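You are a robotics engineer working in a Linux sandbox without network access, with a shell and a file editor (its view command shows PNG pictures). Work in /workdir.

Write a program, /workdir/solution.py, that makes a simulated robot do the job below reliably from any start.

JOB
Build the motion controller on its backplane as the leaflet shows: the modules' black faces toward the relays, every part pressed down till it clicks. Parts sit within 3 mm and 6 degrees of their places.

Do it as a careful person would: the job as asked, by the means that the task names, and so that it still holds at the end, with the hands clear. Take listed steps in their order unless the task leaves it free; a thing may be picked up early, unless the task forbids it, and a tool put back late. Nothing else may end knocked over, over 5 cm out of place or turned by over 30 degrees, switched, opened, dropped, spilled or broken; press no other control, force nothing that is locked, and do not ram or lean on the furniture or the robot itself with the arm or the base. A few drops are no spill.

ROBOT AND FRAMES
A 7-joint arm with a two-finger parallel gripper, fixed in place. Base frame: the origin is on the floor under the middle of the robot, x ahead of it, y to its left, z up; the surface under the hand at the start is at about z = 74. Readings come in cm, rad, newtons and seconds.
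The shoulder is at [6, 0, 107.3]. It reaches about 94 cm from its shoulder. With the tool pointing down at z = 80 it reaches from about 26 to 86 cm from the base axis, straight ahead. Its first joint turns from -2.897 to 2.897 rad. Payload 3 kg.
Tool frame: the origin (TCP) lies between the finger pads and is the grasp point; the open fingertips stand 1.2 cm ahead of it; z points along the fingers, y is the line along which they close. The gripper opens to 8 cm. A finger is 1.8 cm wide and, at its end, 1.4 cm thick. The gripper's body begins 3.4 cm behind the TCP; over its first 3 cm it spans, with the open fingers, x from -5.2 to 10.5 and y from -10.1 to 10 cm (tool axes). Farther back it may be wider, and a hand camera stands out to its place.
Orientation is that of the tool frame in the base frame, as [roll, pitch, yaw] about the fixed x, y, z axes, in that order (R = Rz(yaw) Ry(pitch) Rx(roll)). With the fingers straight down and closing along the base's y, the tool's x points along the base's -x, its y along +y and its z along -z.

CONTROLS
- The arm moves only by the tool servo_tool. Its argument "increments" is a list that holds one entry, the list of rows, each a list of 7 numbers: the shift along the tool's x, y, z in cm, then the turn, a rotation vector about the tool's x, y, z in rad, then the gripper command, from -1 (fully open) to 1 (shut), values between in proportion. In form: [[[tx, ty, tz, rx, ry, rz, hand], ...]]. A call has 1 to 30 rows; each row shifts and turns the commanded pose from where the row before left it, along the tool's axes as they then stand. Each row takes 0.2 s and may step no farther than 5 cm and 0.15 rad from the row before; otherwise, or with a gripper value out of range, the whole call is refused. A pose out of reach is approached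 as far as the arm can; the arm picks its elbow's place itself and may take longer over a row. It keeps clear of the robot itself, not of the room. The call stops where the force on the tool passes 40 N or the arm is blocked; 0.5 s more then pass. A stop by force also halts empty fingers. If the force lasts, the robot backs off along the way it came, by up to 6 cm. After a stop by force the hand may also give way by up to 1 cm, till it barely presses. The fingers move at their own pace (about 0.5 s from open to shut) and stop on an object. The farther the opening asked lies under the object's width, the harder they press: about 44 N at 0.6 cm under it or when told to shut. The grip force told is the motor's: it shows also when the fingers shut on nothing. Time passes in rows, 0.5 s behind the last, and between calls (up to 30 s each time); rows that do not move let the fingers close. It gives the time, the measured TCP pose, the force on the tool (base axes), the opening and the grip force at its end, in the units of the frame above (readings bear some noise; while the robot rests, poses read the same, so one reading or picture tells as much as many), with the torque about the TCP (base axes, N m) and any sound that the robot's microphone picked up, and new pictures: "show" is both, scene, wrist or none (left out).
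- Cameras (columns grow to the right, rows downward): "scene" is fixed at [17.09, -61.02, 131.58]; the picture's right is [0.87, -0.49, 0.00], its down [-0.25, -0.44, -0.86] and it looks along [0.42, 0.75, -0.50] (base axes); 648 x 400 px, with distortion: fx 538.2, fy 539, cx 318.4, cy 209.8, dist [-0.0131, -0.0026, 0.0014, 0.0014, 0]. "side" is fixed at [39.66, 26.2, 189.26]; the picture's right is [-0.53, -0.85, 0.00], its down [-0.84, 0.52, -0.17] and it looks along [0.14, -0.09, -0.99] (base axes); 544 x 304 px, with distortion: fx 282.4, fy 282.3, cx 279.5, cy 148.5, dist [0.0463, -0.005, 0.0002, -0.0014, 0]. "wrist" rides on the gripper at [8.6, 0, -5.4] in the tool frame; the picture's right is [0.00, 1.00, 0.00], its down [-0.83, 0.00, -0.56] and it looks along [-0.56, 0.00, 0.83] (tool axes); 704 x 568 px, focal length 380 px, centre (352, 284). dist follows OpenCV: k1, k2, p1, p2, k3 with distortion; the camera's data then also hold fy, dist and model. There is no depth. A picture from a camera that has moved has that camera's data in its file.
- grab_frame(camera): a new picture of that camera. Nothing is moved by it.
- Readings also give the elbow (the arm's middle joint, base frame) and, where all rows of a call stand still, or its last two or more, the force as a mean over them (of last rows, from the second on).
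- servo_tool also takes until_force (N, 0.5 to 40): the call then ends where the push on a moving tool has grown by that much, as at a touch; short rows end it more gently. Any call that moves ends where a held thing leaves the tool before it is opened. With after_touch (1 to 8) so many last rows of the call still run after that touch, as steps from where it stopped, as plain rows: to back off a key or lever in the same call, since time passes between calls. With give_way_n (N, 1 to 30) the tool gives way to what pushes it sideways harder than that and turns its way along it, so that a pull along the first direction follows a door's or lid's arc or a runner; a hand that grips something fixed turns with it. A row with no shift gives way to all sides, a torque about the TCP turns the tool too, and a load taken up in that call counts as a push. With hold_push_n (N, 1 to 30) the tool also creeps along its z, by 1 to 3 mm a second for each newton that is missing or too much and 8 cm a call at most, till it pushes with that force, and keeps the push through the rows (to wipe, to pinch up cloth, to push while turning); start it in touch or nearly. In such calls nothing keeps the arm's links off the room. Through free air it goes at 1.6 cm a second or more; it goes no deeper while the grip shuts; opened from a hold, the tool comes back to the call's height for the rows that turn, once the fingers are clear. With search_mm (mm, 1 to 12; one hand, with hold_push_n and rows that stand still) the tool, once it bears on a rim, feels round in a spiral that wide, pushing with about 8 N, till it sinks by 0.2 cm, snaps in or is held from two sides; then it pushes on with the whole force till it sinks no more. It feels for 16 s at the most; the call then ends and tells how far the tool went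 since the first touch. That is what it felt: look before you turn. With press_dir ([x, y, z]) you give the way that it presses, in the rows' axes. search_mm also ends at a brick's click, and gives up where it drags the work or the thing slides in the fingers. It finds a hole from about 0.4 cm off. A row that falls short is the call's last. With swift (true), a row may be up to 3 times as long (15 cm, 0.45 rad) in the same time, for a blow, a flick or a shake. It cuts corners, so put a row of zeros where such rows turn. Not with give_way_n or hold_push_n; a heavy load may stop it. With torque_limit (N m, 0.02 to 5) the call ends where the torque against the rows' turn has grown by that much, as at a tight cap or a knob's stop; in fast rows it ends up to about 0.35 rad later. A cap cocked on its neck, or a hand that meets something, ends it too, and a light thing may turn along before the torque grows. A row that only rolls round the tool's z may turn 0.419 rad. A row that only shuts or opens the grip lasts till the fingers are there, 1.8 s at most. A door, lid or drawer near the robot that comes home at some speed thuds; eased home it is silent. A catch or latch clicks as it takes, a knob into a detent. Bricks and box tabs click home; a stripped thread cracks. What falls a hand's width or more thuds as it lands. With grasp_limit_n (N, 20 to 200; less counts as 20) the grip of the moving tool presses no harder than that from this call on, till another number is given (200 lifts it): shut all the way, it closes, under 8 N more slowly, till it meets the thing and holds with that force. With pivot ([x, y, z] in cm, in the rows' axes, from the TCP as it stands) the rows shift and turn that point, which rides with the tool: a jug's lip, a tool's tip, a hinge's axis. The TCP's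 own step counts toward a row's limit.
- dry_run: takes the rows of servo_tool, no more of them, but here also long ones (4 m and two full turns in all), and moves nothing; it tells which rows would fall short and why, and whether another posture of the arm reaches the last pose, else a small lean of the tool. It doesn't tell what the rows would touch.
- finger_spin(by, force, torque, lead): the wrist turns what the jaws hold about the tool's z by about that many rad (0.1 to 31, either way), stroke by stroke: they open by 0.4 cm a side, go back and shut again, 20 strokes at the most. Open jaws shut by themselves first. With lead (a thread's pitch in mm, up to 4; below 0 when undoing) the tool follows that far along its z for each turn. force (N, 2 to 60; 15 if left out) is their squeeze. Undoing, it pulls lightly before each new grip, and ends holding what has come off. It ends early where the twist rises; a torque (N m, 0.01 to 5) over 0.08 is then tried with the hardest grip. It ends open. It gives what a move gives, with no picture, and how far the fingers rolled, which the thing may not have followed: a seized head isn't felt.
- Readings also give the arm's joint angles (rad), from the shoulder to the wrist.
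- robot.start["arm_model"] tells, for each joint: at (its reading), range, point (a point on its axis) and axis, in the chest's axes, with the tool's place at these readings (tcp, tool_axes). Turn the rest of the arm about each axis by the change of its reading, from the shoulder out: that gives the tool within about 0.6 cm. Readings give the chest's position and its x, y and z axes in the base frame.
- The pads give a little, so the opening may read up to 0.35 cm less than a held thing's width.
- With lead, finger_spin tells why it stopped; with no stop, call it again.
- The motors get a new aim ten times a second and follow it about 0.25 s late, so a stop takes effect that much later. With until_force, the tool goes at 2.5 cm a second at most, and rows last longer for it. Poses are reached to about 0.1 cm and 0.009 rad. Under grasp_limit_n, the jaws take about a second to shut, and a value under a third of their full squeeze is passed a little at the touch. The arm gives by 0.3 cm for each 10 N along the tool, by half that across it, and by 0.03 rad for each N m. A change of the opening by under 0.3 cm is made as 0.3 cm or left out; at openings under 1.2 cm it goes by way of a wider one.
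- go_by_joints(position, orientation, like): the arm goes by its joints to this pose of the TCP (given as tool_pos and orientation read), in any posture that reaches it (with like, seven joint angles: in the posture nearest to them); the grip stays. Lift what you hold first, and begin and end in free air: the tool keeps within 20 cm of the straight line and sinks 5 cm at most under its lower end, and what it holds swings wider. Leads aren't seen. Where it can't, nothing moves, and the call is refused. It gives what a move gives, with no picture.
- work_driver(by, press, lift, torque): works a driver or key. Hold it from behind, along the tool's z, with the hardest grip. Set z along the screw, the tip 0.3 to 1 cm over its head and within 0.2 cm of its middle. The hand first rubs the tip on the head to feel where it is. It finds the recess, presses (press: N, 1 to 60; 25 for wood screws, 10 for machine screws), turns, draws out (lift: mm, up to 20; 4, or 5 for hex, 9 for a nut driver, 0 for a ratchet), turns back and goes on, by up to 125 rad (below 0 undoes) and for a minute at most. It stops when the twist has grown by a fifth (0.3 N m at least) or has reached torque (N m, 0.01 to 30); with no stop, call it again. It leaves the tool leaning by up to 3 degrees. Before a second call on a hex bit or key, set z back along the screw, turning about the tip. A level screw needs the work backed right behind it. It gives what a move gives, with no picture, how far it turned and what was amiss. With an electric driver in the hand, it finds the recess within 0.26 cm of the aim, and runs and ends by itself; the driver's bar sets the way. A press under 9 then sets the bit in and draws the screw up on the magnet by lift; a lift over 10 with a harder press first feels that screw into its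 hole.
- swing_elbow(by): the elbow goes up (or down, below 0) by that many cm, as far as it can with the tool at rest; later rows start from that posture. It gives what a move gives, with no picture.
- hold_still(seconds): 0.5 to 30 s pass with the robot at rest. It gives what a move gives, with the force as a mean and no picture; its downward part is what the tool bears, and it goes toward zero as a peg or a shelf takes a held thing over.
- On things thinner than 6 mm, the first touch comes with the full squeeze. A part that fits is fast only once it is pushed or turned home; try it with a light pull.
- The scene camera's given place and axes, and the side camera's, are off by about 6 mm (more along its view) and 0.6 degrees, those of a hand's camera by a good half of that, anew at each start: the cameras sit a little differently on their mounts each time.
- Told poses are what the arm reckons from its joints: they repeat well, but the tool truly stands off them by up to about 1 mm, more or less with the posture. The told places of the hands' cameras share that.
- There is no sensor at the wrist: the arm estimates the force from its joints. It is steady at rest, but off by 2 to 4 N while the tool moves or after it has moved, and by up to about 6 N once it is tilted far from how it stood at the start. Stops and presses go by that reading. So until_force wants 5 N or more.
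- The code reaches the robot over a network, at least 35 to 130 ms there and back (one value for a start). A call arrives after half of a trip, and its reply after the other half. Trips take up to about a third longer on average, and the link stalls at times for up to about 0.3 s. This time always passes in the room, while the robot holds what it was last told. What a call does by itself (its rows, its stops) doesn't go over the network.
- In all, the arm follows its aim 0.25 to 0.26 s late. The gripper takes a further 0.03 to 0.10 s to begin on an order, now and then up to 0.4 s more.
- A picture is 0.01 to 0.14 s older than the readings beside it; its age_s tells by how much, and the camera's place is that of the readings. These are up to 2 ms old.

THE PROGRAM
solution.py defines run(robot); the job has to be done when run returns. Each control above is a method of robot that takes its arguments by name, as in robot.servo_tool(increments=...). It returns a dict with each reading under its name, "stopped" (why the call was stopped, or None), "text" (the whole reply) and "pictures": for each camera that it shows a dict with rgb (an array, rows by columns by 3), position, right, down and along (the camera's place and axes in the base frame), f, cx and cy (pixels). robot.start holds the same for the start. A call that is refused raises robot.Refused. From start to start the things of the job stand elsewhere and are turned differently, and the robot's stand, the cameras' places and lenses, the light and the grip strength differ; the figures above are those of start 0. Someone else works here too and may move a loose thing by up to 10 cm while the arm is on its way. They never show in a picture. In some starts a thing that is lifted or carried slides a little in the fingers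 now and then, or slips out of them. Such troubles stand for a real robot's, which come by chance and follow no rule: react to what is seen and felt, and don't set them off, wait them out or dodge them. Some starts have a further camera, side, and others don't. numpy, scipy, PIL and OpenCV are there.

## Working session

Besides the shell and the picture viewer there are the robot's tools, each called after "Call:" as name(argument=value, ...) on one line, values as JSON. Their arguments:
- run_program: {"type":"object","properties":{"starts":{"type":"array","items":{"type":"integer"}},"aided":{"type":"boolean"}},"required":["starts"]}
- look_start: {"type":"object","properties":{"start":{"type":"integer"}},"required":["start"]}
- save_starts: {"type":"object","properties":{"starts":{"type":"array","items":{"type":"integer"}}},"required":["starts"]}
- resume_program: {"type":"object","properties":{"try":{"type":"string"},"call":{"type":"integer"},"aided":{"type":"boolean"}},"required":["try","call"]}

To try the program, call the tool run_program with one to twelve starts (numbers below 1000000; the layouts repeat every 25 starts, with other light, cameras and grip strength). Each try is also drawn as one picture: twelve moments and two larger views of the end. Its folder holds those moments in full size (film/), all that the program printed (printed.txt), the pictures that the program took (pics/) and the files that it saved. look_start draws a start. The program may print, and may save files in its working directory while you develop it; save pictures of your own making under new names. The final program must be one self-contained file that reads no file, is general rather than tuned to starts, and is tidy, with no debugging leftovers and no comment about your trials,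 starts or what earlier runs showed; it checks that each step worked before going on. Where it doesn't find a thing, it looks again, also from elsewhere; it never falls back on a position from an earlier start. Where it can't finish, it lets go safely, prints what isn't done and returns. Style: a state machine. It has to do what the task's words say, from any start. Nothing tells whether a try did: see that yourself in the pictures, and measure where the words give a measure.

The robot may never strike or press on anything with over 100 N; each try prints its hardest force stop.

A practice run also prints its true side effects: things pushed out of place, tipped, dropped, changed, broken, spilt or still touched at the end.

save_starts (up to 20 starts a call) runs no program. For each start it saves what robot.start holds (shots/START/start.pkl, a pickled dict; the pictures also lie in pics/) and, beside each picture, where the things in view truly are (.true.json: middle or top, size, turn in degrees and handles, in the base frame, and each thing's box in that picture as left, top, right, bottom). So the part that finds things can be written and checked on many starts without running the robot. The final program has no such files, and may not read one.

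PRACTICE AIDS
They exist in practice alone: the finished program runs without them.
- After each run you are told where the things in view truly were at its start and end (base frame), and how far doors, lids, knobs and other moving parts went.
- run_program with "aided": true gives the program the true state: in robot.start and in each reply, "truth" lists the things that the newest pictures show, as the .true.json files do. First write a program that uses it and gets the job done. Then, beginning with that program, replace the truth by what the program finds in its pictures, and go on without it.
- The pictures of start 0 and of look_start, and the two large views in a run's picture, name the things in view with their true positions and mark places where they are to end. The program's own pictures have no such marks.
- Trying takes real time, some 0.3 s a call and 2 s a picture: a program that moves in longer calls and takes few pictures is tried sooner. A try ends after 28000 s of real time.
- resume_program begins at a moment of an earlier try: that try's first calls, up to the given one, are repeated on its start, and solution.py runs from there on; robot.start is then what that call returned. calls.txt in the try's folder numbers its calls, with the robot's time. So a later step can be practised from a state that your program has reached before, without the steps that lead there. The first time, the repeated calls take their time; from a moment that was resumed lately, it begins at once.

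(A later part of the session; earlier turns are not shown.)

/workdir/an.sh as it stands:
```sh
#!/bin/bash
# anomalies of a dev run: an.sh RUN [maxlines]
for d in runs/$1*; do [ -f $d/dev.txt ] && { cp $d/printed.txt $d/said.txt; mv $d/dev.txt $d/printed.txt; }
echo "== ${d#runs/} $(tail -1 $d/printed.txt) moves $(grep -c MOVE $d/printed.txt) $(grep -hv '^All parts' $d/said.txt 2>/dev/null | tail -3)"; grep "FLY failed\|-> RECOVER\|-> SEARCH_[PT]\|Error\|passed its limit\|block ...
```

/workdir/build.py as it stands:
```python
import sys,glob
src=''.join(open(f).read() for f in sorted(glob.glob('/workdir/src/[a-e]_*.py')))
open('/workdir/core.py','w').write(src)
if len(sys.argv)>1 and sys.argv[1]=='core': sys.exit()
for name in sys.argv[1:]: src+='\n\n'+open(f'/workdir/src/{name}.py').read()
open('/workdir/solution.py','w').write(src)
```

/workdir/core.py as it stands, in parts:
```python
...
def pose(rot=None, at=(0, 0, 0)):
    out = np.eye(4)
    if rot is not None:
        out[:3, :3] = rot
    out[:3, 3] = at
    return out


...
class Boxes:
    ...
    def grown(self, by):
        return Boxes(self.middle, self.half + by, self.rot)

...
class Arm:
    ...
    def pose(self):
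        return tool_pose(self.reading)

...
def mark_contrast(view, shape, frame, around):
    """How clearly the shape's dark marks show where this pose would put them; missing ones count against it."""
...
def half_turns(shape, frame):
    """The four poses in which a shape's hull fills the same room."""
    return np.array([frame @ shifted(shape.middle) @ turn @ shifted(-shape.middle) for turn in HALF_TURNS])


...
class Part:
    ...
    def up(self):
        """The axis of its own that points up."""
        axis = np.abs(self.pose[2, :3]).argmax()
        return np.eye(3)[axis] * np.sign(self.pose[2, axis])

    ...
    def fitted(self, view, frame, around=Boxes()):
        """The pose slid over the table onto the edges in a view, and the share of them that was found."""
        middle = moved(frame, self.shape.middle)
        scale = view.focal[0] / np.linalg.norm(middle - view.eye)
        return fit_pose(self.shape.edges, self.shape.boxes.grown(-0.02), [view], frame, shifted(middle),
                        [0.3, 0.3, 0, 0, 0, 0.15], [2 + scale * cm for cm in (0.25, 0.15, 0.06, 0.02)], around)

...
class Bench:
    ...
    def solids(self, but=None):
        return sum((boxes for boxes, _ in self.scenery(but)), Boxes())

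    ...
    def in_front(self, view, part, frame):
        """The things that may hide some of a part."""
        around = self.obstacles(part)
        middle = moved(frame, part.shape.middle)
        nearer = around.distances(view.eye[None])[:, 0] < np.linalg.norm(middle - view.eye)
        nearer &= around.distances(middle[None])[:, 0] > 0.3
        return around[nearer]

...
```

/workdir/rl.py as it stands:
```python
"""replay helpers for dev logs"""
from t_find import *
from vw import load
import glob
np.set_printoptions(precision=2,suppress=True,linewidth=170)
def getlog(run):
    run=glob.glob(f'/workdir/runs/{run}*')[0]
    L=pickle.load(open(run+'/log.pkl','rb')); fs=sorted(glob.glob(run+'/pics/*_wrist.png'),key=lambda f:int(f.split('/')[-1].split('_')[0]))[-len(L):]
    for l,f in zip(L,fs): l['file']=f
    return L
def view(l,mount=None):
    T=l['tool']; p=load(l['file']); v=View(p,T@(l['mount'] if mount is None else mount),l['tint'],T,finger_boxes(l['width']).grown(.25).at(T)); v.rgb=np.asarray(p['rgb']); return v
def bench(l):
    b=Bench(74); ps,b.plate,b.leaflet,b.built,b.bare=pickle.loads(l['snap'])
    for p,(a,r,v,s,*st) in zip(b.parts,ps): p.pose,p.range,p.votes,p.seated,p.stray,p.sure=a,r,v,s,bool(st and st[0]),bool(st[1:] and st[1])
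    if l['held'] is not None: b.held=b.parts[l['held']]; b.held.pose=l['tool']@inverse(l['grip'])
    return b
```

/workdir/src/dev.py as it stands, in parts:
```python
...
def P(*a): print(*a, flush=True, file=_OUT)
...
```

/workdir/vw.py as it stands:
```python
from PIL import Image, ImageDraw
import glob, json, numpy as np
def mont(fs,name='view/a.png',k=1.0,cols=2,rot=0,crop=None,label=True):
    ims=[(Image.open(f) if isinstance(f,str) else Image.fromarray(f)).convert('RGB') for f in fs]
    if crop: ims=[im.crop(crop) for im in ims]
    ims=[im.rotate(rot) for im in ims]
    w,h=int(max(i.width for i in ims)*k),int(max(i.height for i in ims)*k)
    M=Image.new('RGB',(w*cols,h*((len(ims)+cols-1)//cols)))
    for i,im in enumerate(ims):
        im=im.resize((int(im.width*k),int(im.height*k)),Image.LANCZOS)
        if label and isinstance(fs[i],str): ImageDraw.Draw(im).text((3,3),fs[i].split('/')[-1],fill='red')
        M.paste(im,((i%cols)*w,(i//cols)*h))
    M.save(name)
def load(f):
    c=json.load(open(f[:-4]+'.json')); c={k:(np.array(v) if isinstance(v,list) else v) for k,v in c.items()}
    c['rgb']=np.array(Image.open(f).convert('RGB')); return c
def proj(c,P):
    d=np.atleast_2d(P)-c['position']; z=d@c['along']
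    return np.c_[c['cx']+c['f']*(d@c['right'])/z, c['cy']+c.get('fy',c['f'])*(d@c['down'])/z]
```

```bash
cd /workdir; W=130 ./an.sh 027 7; for d in runs/027*; do echo -n "$(grep -c snap $d/printed.txt) "; done
```

```text
== 027_start136 RESULT built 17  sim 2165 real 1109 MB 317 moves 55 
 UNWIND [ 2.68 0.19 -2.03 2.76 0.36 0.5 1.36] [-0.71 -0.34 -0.02 2.38 -0.01 1.1 -0.73]
[1] t=285 c=118 ALIGN -> RECOVER
[3] t=538 c=225 ALIGN -> RECOVER
[5] t=826 c=358 ALIGN -> RECOVER
[6] t=971 c=419 SET_DOWN -> RECOVER
[10] t=1423 c=629 SET_DOWN -> RECOVER
[10] t=1434 c=636 SEARCH_NEAR -> SEARCH_PLATE
== 027_start137 RESULT built 17  sim 1787 real 977 MB 274 moves 49 
[0] t=91 c=39 SEARCH_NEAR -> SEARCH_PLATE
[1] t=233 c=97 APPROACH -> CHOOSE
[2] t=335 c=144 APPROACH -> CHOOSE
[3] t=459 c=200 APPROACH -> CHOOSE
 UNWIND [ 1.46 -0.18 -1.58 2.6 -0.36 0.83 -0.07] [ 0.11 -0.64 0.01 2.62 0.01 1.16 0.12]
== 027_start138 RESULT built 17  sim 2001 real 1054 MB 255 moves 51 
[0] t=118 c=47 SET_DOWN -> RECOVER
[0] t=196 c=86 ALIGN -> RECOVER
[2] t=377 c=169 SET_DOWN -> RECOVER
[3] t=542 c=242 SET_DOWN -> RECOVER
[4] t=658 c=292 SET_DOWN -> RECOVER
[7] t=1004 c=449 SET_DOWN -> RECOVER
[7] t=1082 c=491 ALIGN -> RECOVER
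== 027_start139 RESULT built 17  sim 1688 real 942 MB 243 moves 47 
 c642 {'hold_push_n': 30, 'search_mm': 5} [50.77, 7.48, 78.86] F [-1.3, 1.2, 1.0] w 2.13 snap [0.15, -0.03, -0.36]  5:  passed its
[16] t=1600 c=752 APPROACH -> CHOOSE
== 027_start140 RESULT built 17  sim 1710 real 942 MB 242 moves 46 
== 027_start141 RESULT built 17  sim 1708 real 928 MB 245 moves 46 
== 027_start142 RESULT built 17  sim 1676 real 930 MB 244 moves 45 
[14] t=1372 c=633 CHOOSE -> CHOOSE
 MOVE relay STRAY [50.34 12.61 75.11] [-1. -0. -0.] tilt 5 roll -1 skew 0 open 5.1 merit 0.91 -> [46.85 21. 75.18]
 c668 {'hold_push_n': 30, 'search_mm': 3} [55.78, 7.8, 79.05] F [-1.2, -0.4, 1.8] w 2.11 snap [0.13, -0.08, -0.56]  5:  passed its
== 027_start143 RESULT built 17  sim 1760 real 954 MB 246 moves 46 
[10] t=1102 c=497 CHOOSE -> CHOOSE
 MOVE yellow term STRAY [ 90.31 -13.58 74.66] [1. 0. 0.] tilt 35 roll 1 skew 42 open 5.3 merit -0.36 -> [ 65.78 -20.55 74.65]
[14] t=1477 c=677 CHOOSE -> CHOOSE
 MOVE relay STRAY [80.52 37.74 75.05] [1. 0. 0.] tilt -20 roll -0 skew 0 open 5.1 merit 0.89 -> [48.37 47.86 75.05]
== 027_start144 RESULT built 17  sim 1720 real 960 MB 247 moves 48 
[1] t=170 c=74 APPROACH -> CHOOSE
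== 027_start145 RESULT built 17  sim 1928 real 1004 MB 256 moves 55 
 MOVE processor module STRAY [63.69 21.68 78.15] [-0. -0. -1.] tilt 0 roll -0 skew 0 open 7.8 merit 1.23 -> [52.49 46.98 80.7 ]
[1] t=357 c=157 APPROACH -> CHOOSE
[1] t=411 c=182 APPROACH -> CHOOSE
== 027_start146 RESULT built 17  sim 1856 real 987 MB 248 moves 50 
[4] t=540 c=243 APPROACH -> CHOOSE
[6] t=784 c=349 SET_DOWN -> RECOVER
[6] t=851 c=383 APPROACH -> CHOOSE
[9] t=1173 c=531 ALIGN -> RECOVER
== 027_start147 RESULT built 17  sim 1742 real 945 MB 247 moves 49 
 c122 {'hold_push_n': 30, 'search_mm': 3} [43.84, 60.37, 80.02] F [-0.5, 0.7, -1.5] w 5.39 snap [0.01, -0.01, -0.15]  5:  passed i
[3] t=442 c=195 SET_DOWN -> RECOVER
[11] t=1206 c=561 APPROACH -> CHOOSE
[11] t=1239 c=579 ALIGN -> RECOVER
[11] t=1271 c=595 ALIGN -> RECOVER
17 17 17 17 17 17 17 17 17 18 17 17 
```

```bash
cd /workdir; grep -n "MOVE\|LOCATE\|SEATCHECK\|pic \|APPROACH ->" runs/027_start145/printed.txt | sed -n 18,62p | cut -c1-170; grep -v "pic \|until_force" runs/027_start137/printed.txt | sed -n 1,14p | cut -c1-200
```

```text
23:    pic 17 EXAMINE
24:    LOCATE supply module EXAMINE merit 2.27 share 0.88 [-3.43 13.74  1.9 ] sky [ 1.   -0.    0.01] err 0.03 tilt 90/90
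27:  MOVE supply module shift [74.23 20.42 75.9 ] [1. 0. 0.] tilt -0 roll -0 skew 0 open 8.0 merit 0.80 -> [ 68.18 -32.11  75.9 ]
28:    pic 18 APPROACH
29:[0] t=102 c=40 APPROACH -> GRASP (0.3s)
35:  MOVE supply module turn [ 66.51 -35.01  75.9 ] [1. 0. 0.] tilt 47 roll -0 skew 0 open 7.8 merit 1.11 -> [ 60.51 -33.02  74.  ]
36:    pic 19 APPROACH
37:[0] t=125 c=51 APPROACH -> GRASP (0.5s)
43:  MOVE supply module SEAT [ 60.51 -33.02  77.35] [0. 0. 1.] tilt 0 roll 0 skew 0 open 7.8 merit 1.83 -> [63.69 26.78 74.8 ]
44:    pic 20 APPROACH
45:[0] t=148 c=63 APPROACH -> GRASP (0.7s)
53:    pic 21 VERIFY
54:    SEATCHECK ok supply module 1 colour 0.98 edges 0.97 off 0.07 marks 0.02 -0.29
57:    pic 22 EXAMINE
58:    pic 23 EXAMINE
59:    pic 24 EXAMINE
60:    LOCATE processor module EXAMINE merit 1.80 share 0.81 [-32.78  -3.03   2.2 ] sky [1.   0.   0.02] err 0.07 tilt 90/89
63:  MOVE processor module shift [57.45 49.76 76.2 ] [1. 0. 0.] tilt 0 roll 0 skew 0 open 7.8 merit 0.99 -> [49.92 51.14 76.2 ]
64:    pic 25 APPROACH
65:[1] t=202 c=86 APPROACH -> GRASP (0.5s)
71:  MOVE processor module turn [52.49 48.98 76.2 ] [1. 0. 0.] tilt 47 roll -0 skew 0 open 7.8 merit 1.10 -> [52.49 48.98 74.  ]
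72:    pic 26 APPROACH
73:[1] t=224 c=96 APPROACH -> GRASP (0.4s)
79:  MOVE processor module SEAT [52.49 48.98 77.35] [0. 0. 1.] tilt 0 roll 0 skew 0 open 7.8 merit 1.83 -> [63.69 21.68 74.8 ]
80:    pic 27 APPROACH
81:[1] t=245 c=106 APPROACH -> GRASP (0.8s)
90:    pic 28 VERIFY
93:  MOVE processor module STRAY [63.69 21.68 78.15] [-0. -0. -1.] tilt 0 roll -0 skew 0 open 7.8 merit 1.23 -> [52.49 46.98 80.7 ]
94:[1] t=292 c=124 APPROACH -> GRASP (0.0s)
101:  MOVE processor module turn [52.49 46.98 77.35] [-0. -0. -1.] tilt 55 roll 0 skew 0 open 7.8 merit 1.11 -> [37.63 51.83 76.2 ]
103:    pic 29 APPROACH
104:[1] t=313 c=136 APPROACH -> GRASP (0.7s)
110:  MOVE processor module turn [34.49 52.98 76.2 ] [-1. -0. -0.] tilt 47 roll 0 skew 0 open 7.8 merit 1.10 -> [34.49 54.98 74.  ]
111:    pic 30 APPROACH
112:[1] t=332 c=145 APPROACH -> GRASP (0.4s)
118:  MOVE processor module SEAT [34.49 54.98 77.35] [0. 0. 1.] tilt 0 roll 0 skew 0 open 7.8 merit 1.83 -> [63.69 21.68 74.8 ]
119:    pic 31 APPROACH
120:[1] t=357 c=157 APPROACH -> CHOOSE (0.7s)
122:  MOVE processor module turn [34.54 55.06 77.35] [-0. -0. -1.] tilt 55 roll -0 skew 0 open 7.8 merit 1.11 -> [37.63 53.83 76.2 ]
124:    pic 32 APPROACH
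125:[1] t=367 c=161 APPROACH -> GRASP (0.5s)
131:  MOVE processor module turn [34.49 54.98 76.2 ] [-1. -0. -0.] tilt 47 roll 0 skew 0 open 7.8 merit 1.10 -> [34.49 54.98 74.  ]
132:    pic 33 APPROACH
133:[1] t=388 c=172 APPROACH -> GRASP (0.3s)
139:  MOVE processor module SEAT [34.49 54.98 77.35] [0. 0. 1.] tilt 0 roll 0 skew 0 open 7.8 merit 1.83 -> [63.69 21.68 74.8 ]
[0] t=3 c=3 FIND_PLATE -> SURVEY (1.9s)
[0] t=44 c=25 SURVEY -> INSPECT (13.5s)
plate [60.49 17.12 73.94] mount [ 8.49 -0.31 -5.71] leaflet [-7. 24.] missing ['relay']
[0] t=82 c=35 INSPECT -> CHOOSE (4.7s)
[0] t=82 c=35 CHOOSE -> SEARCH_NEAR (0.0s)
[0] t=91 c=39 SEARCH_NEAR -> SEARCH_PLATE (2.0s)
[0] t=117 c=48 SEARCH_PLATE -> CHOOSE (4.6s)
[0] t=117 c=48 CHOOSE -> EXAMINE (0.9s)
    LOCATE fuse carrier EXAMINE merit 1.95 share 0.84 [ 9.37 -9.94  0.68] sky [-1.    0.03 -0.01] err 0.17 tilt 90/91
[0] t=134 c=54 EXAMINE -> CHOOSE (2.0s)
[0] t=134 c=54 CHOOSE -> EXAMINE (0.7s)
    LOCATE supply module EXAMINE merit 2.58 share 0.97 [  1.37 -20.97   1.91] sky [1. 0. 0.] err 0.06 tilt 90/90
[0] t=153 c=61 EXAMINE -> CHOOSE (1.4s)
[0] t=153 c=61 CHOOSE -> APPROACH (0.6s)
```

```bash
cd /workdir; export OMP_NUM_THREADS=1 OPENBLAS_NUM_THREADS=1; python3 build.py core; cat > /tmp/m.py <<'E'
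from rl import *
from vw import mont
L=getlog('027_start145')
idx=[21,22,23,24,25,26,27,28,29,30,31,32,33,34,35,36]
mont([L[i]['file'] for i in idx],k=.5,cols=4)
for i in idx:
    l=L[i]; b=bench(l); p=b.parts[1]
    tr=[t for t in l['truth'] if 'processor' in t['name']]
    print(i,l['file'][-13:],l['state'],p.up,p.votes,'yaw of z %.0f'%np.degrees(np.arctan2(p.pose[1,2],p.pose[0,2])),tr and (tr[0].get('tilt'),tr[0].get('turn',tr[0].get('yaw'))))
E
./py /tmp/m.py; grep -n "MOVE\|LOCATE\|SEATCHECK\|pic \|APPROACH ->" runs/027_start145/printed.txt | sed -n 62,74p | cut -c1-170
```

```text
21 096_wrist.png VERIFY [-1. -0. -0.] [ 0.01 -0.07 -0.05  0.01] yaw of z 38 (90, -143.0)
22 099_wrist.png EXAMINE [-1. -0. -0.] [ 0.01 -0.07 -0.05  0.01] yaw of z 38 (90, -143.0)
23 101_wrist.png EXAMINE [-1. -0. -0.] [ 0.01 -0.07 -0.05  0.01] yaw of z 38 (90, -143.0)
24 103_wrist.png EXAMINE [-1. -0. -0.] [ 0.01 -0.07 -0.05  0.01] yaw of z 38 (90, -143.0)
25 107_wrist.png APPROACH [1. 0. 0.] [0.25 0.   0.   0.  ] yaw of z 37 (90, -143.0)
26 118_wrist.png APPROACH [1. 0. 0.] [0.25 0.   0.   0.  ] yaw of z -40 (90, 140.0)
27 130_wrist.png APPROACH [0. 0. 1.] [0.25 0.   0.   0.  ] yaw of z 0 (0, -40.0)
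28 149_wrist.png VERIFY [0. 0. 1.] [0.25 0.   0.   0.  ] yaw of z 165 (0, -89.0)
29 164_wrist.png APPROACH [-0. -0. -1.] [0.25 0.   0.   0.  ] yaw of z 0 (0, -40.0)
30 175_wrist.png APPROACH [-1. -0. -0.] [0.25 0.   0.   0.  ] yaw of z 160 (90, -20.0)
31 188_wrist.png APPROACH [0. 0. 1.] [0.25 0.   0.   0.  ] yaw of z 0 (180, 160.0)
32 192_wrist.png APPROACH [-0. -0. -1.] [ 0.08 -0.18 -0.    0.08] yaw of z -20 (180, 160.0)
33 204_wrist.png APPROACH [-1. -0. -0.] [0.25 0.   0.   0.  ] yaw of z 160 (90, -20.0)
34 215_wrist.png APPROACH [0. 0. 1.] [0.25 0.   0.   0.  ] yaw of z 0 (0, -20.0)
35 217_wrist.png APPROACH [0. 0. 1.] [ 0.35 -0.01 -0.01  0.03] yaw of z 82 (0, -20.0)
36 234_wrist.png VERIFY [0. 0. 1.] [0.25 0.   0.   0.  ] yaw of z 165 (0, -89.0)
139:  MOVE processor module SEAT [34.49 54.98 77.35] [0. 0. 1.] tilt 0 roll 0 skew 0 open 7.8 merit 1.83 -> [63.69 21.68 74.8 ]
140:    pic 34 APPROACH
141:[1] t=411 c=182 APPROACH -> CHOOSE (0.8s)
143:  MOVE processor module SEAT [34.53 54.99 77.35] [0. 0. 1.] tilt 0 roll 0 skew 0 open 7.8 merit 1.83 -> [63.69 21.68 74.8 ]
144:    pic 35 APPROACH
145:[1] t=418 c=184 APPROACH -> GRASP (0.5s)
154:    pic 36 VERIFY
155:    SEATCHECK ok processor module 1 colour 1.00 edges 0.94 off 0.07 marks -0.02 -0.24
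158:    pic 37 EXAMINE
159:    pic 38 EXAMINE
160:    pic 39 EXAMINE
161:    LOCATE input module EXAMINE merit 2.67 share 0.87 [-24.14 -16.83   1.22] sky [1. 0. 0.] err 0.09 tilt 90/90
164:  MOVE input module turn [43.66 41.12 75.2 ] [1. 0. 0.] tilt 49 roll -0 skew 0 open 7.8 merit 1.09 -> [46.49 44.98 74.  ]
```

View /workdir/view/a.png

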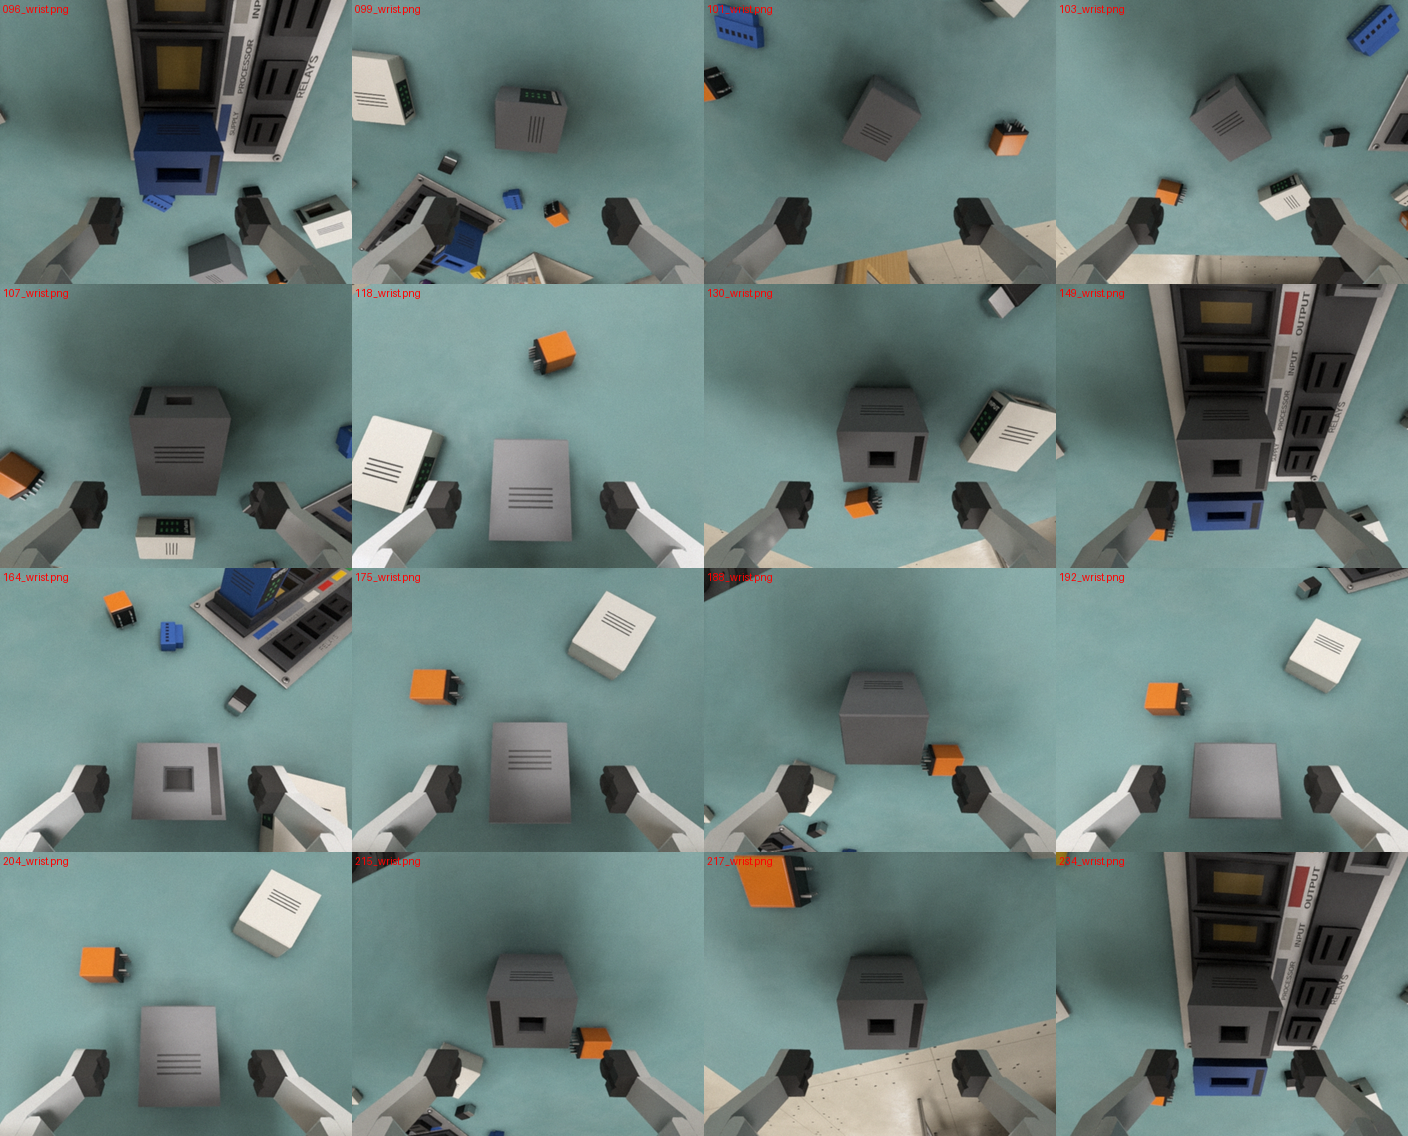

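```bash
cd /workdir; export OMP_NUM_THREADS=1 OPENBLAS_NUM_THREADS=1
cat > t_marks.py <<'E'
"""margins of the marks test on logged pictures of modules / terminals"""
from rl import *
import sys,os
from multiprocessing import Pool
cv2.setNumThreads(1)
def run(d):
    L=getlog(d.split('/')[-1]); out=[]
    for i,l in enumerate(L):
        if l['state'] not in('APPROACH','VERIFY') or l['focus'] is None: continue
        b=bench(l); p=b.parts[l['focus']]
        if not p.shape.marks or p.pose is None or not p.sure: continue
        if 'start145' in d and 28<i<35: continue
        v=view(l)
        if l['state']=='VERIFY': f,ar=p.pose,b.solids(p).grown(-.1)
        else:
            ar=b.in_front(v,p,p.pose); f,sh=p.fitted(v,p.pose,ar)
            if sh<.6: continue
        m=[mark_contrast(v,p.shape,t,ar) for t in half_turns(p.shape,f)]
        out.append((d[5:],i,l['state'],p.shape.keyed,abs(p.up[2])>.5,p.shape.name,m))
    return out
if __name__=='__main__':
    with Pool(2) as P: R=sum(P.map(run,sorted(glob.glob('runs/021*')+glob.glob('runs/027*'))),[])
    for key in [('VERIFY',True,True),('APPROACH',True,True),('APPROACH',True,False),('APPROACH',False,False),('APPROACH',False,True)]:
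        S=[r for r in R if r[2:5]==key]; M=np.array([r[6] for r in S])
        flip=np.maximum(M[:,0],M[:,3])-np.maximum(M[:,1],M[:,2]); face=M[:,0]-M[:,3]
        print(key,len(S),'flip',np.percentile(flip,[0,1,5,50]),'face',np.percentile(face,[0,1,5,50]))
        for k in np.argsort(flip)[:2]: print('    ',S[k][0],S[k][1],S[k][5],M[k])
E
time ./py t_marks.py
```

```text
('VERIFY', True, True) 145 flip [-0.17  0.01  0.11  0.26] face [0.14 0.16 0.22 0.46]
     027_start145 28 processor module [-0.21 -0.03 -0.03 -0.35]
     027_start145 36 processor module [-0.02 -0.03 -0.03 -0.24]
('APPROACH', True, True) 150 flip [0.26 0.3  0.35 0.46] face [0.32 0.38 0.44 0.47]
     027_start141 19 supply module [ 0.24 -0.02 -0.02 -0.08]
     027_start145 65 axis module [ 0.27 -0.02 -0.02 -0.14]
('APPROACH', True, False) 243 flip [0.13 0.17 0.19 0.28] face [-0. -0. -0.  0.]
     021_start112 27 processor module [-0.05 -0.18 -0.21 -0.05]
     027_start137 34 processor module [0.18 0.02 0.02 0.18]
('APPROACH', False, False) 208 flip [-0.06 -0.02  0.05  0.17] face [-0.  0.  0.  0.]
     027_start140 105 yellow terminal block [0.01 0.07 0.07 0.01]
     021_start122 110 white terminal block [0.24 0.27 0.27 0.24]
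('APPROACH', False, True) 104 flip [-0.01  0.    0.01  0.08] face [-0.  0.  0.  0.]
     027_start143 105 yellow terminal block [-0.21 -0.2  -0.2  -0.21]
     021_start116 75 blue terminal block [0. 0. 0. 0.]
real	0m31.827s
user	0m54.322s
sys	0m5.335s
```

```bash
cd /workdir && ls && wc -l src/*.py
```

```text
an.sh
ba.pkl
ba.py
build.py
cases
col.py
core.py
cv.py
drops.py
ed.py
exp1.py
exp2.py
exp3.py
exp4.py
he.py
keep
lg.sh
lib0.py
meas.py
mkcases.py
pics
plates.pkl
py
rl.py
runs
shots
sm.sh
solution.py
src
st.sh
start0
t_cases.py
t_far.py
t_find.py
t_held.py
t_holds.py
t_lab.py
t_lbl.py
t_marks.py
t_mem.py
t_mem2.py
t_mem3.py
t_mem4.py
t_memuse.py
t_plate.py
t_route.py
t_seat.py
t_stray.py
t_syn2.py
t_synth.py
view
vw.py
   284 src/a_model.py
   283 src/b_arm.py
   679 src/c_vision.py
   604 src/d_plan.py
   102 src/dev.py
   429 src/e_machine.py
     1 src/inj.py
     1 src/quit.py
     1 src/stop.py
  2384 total
```

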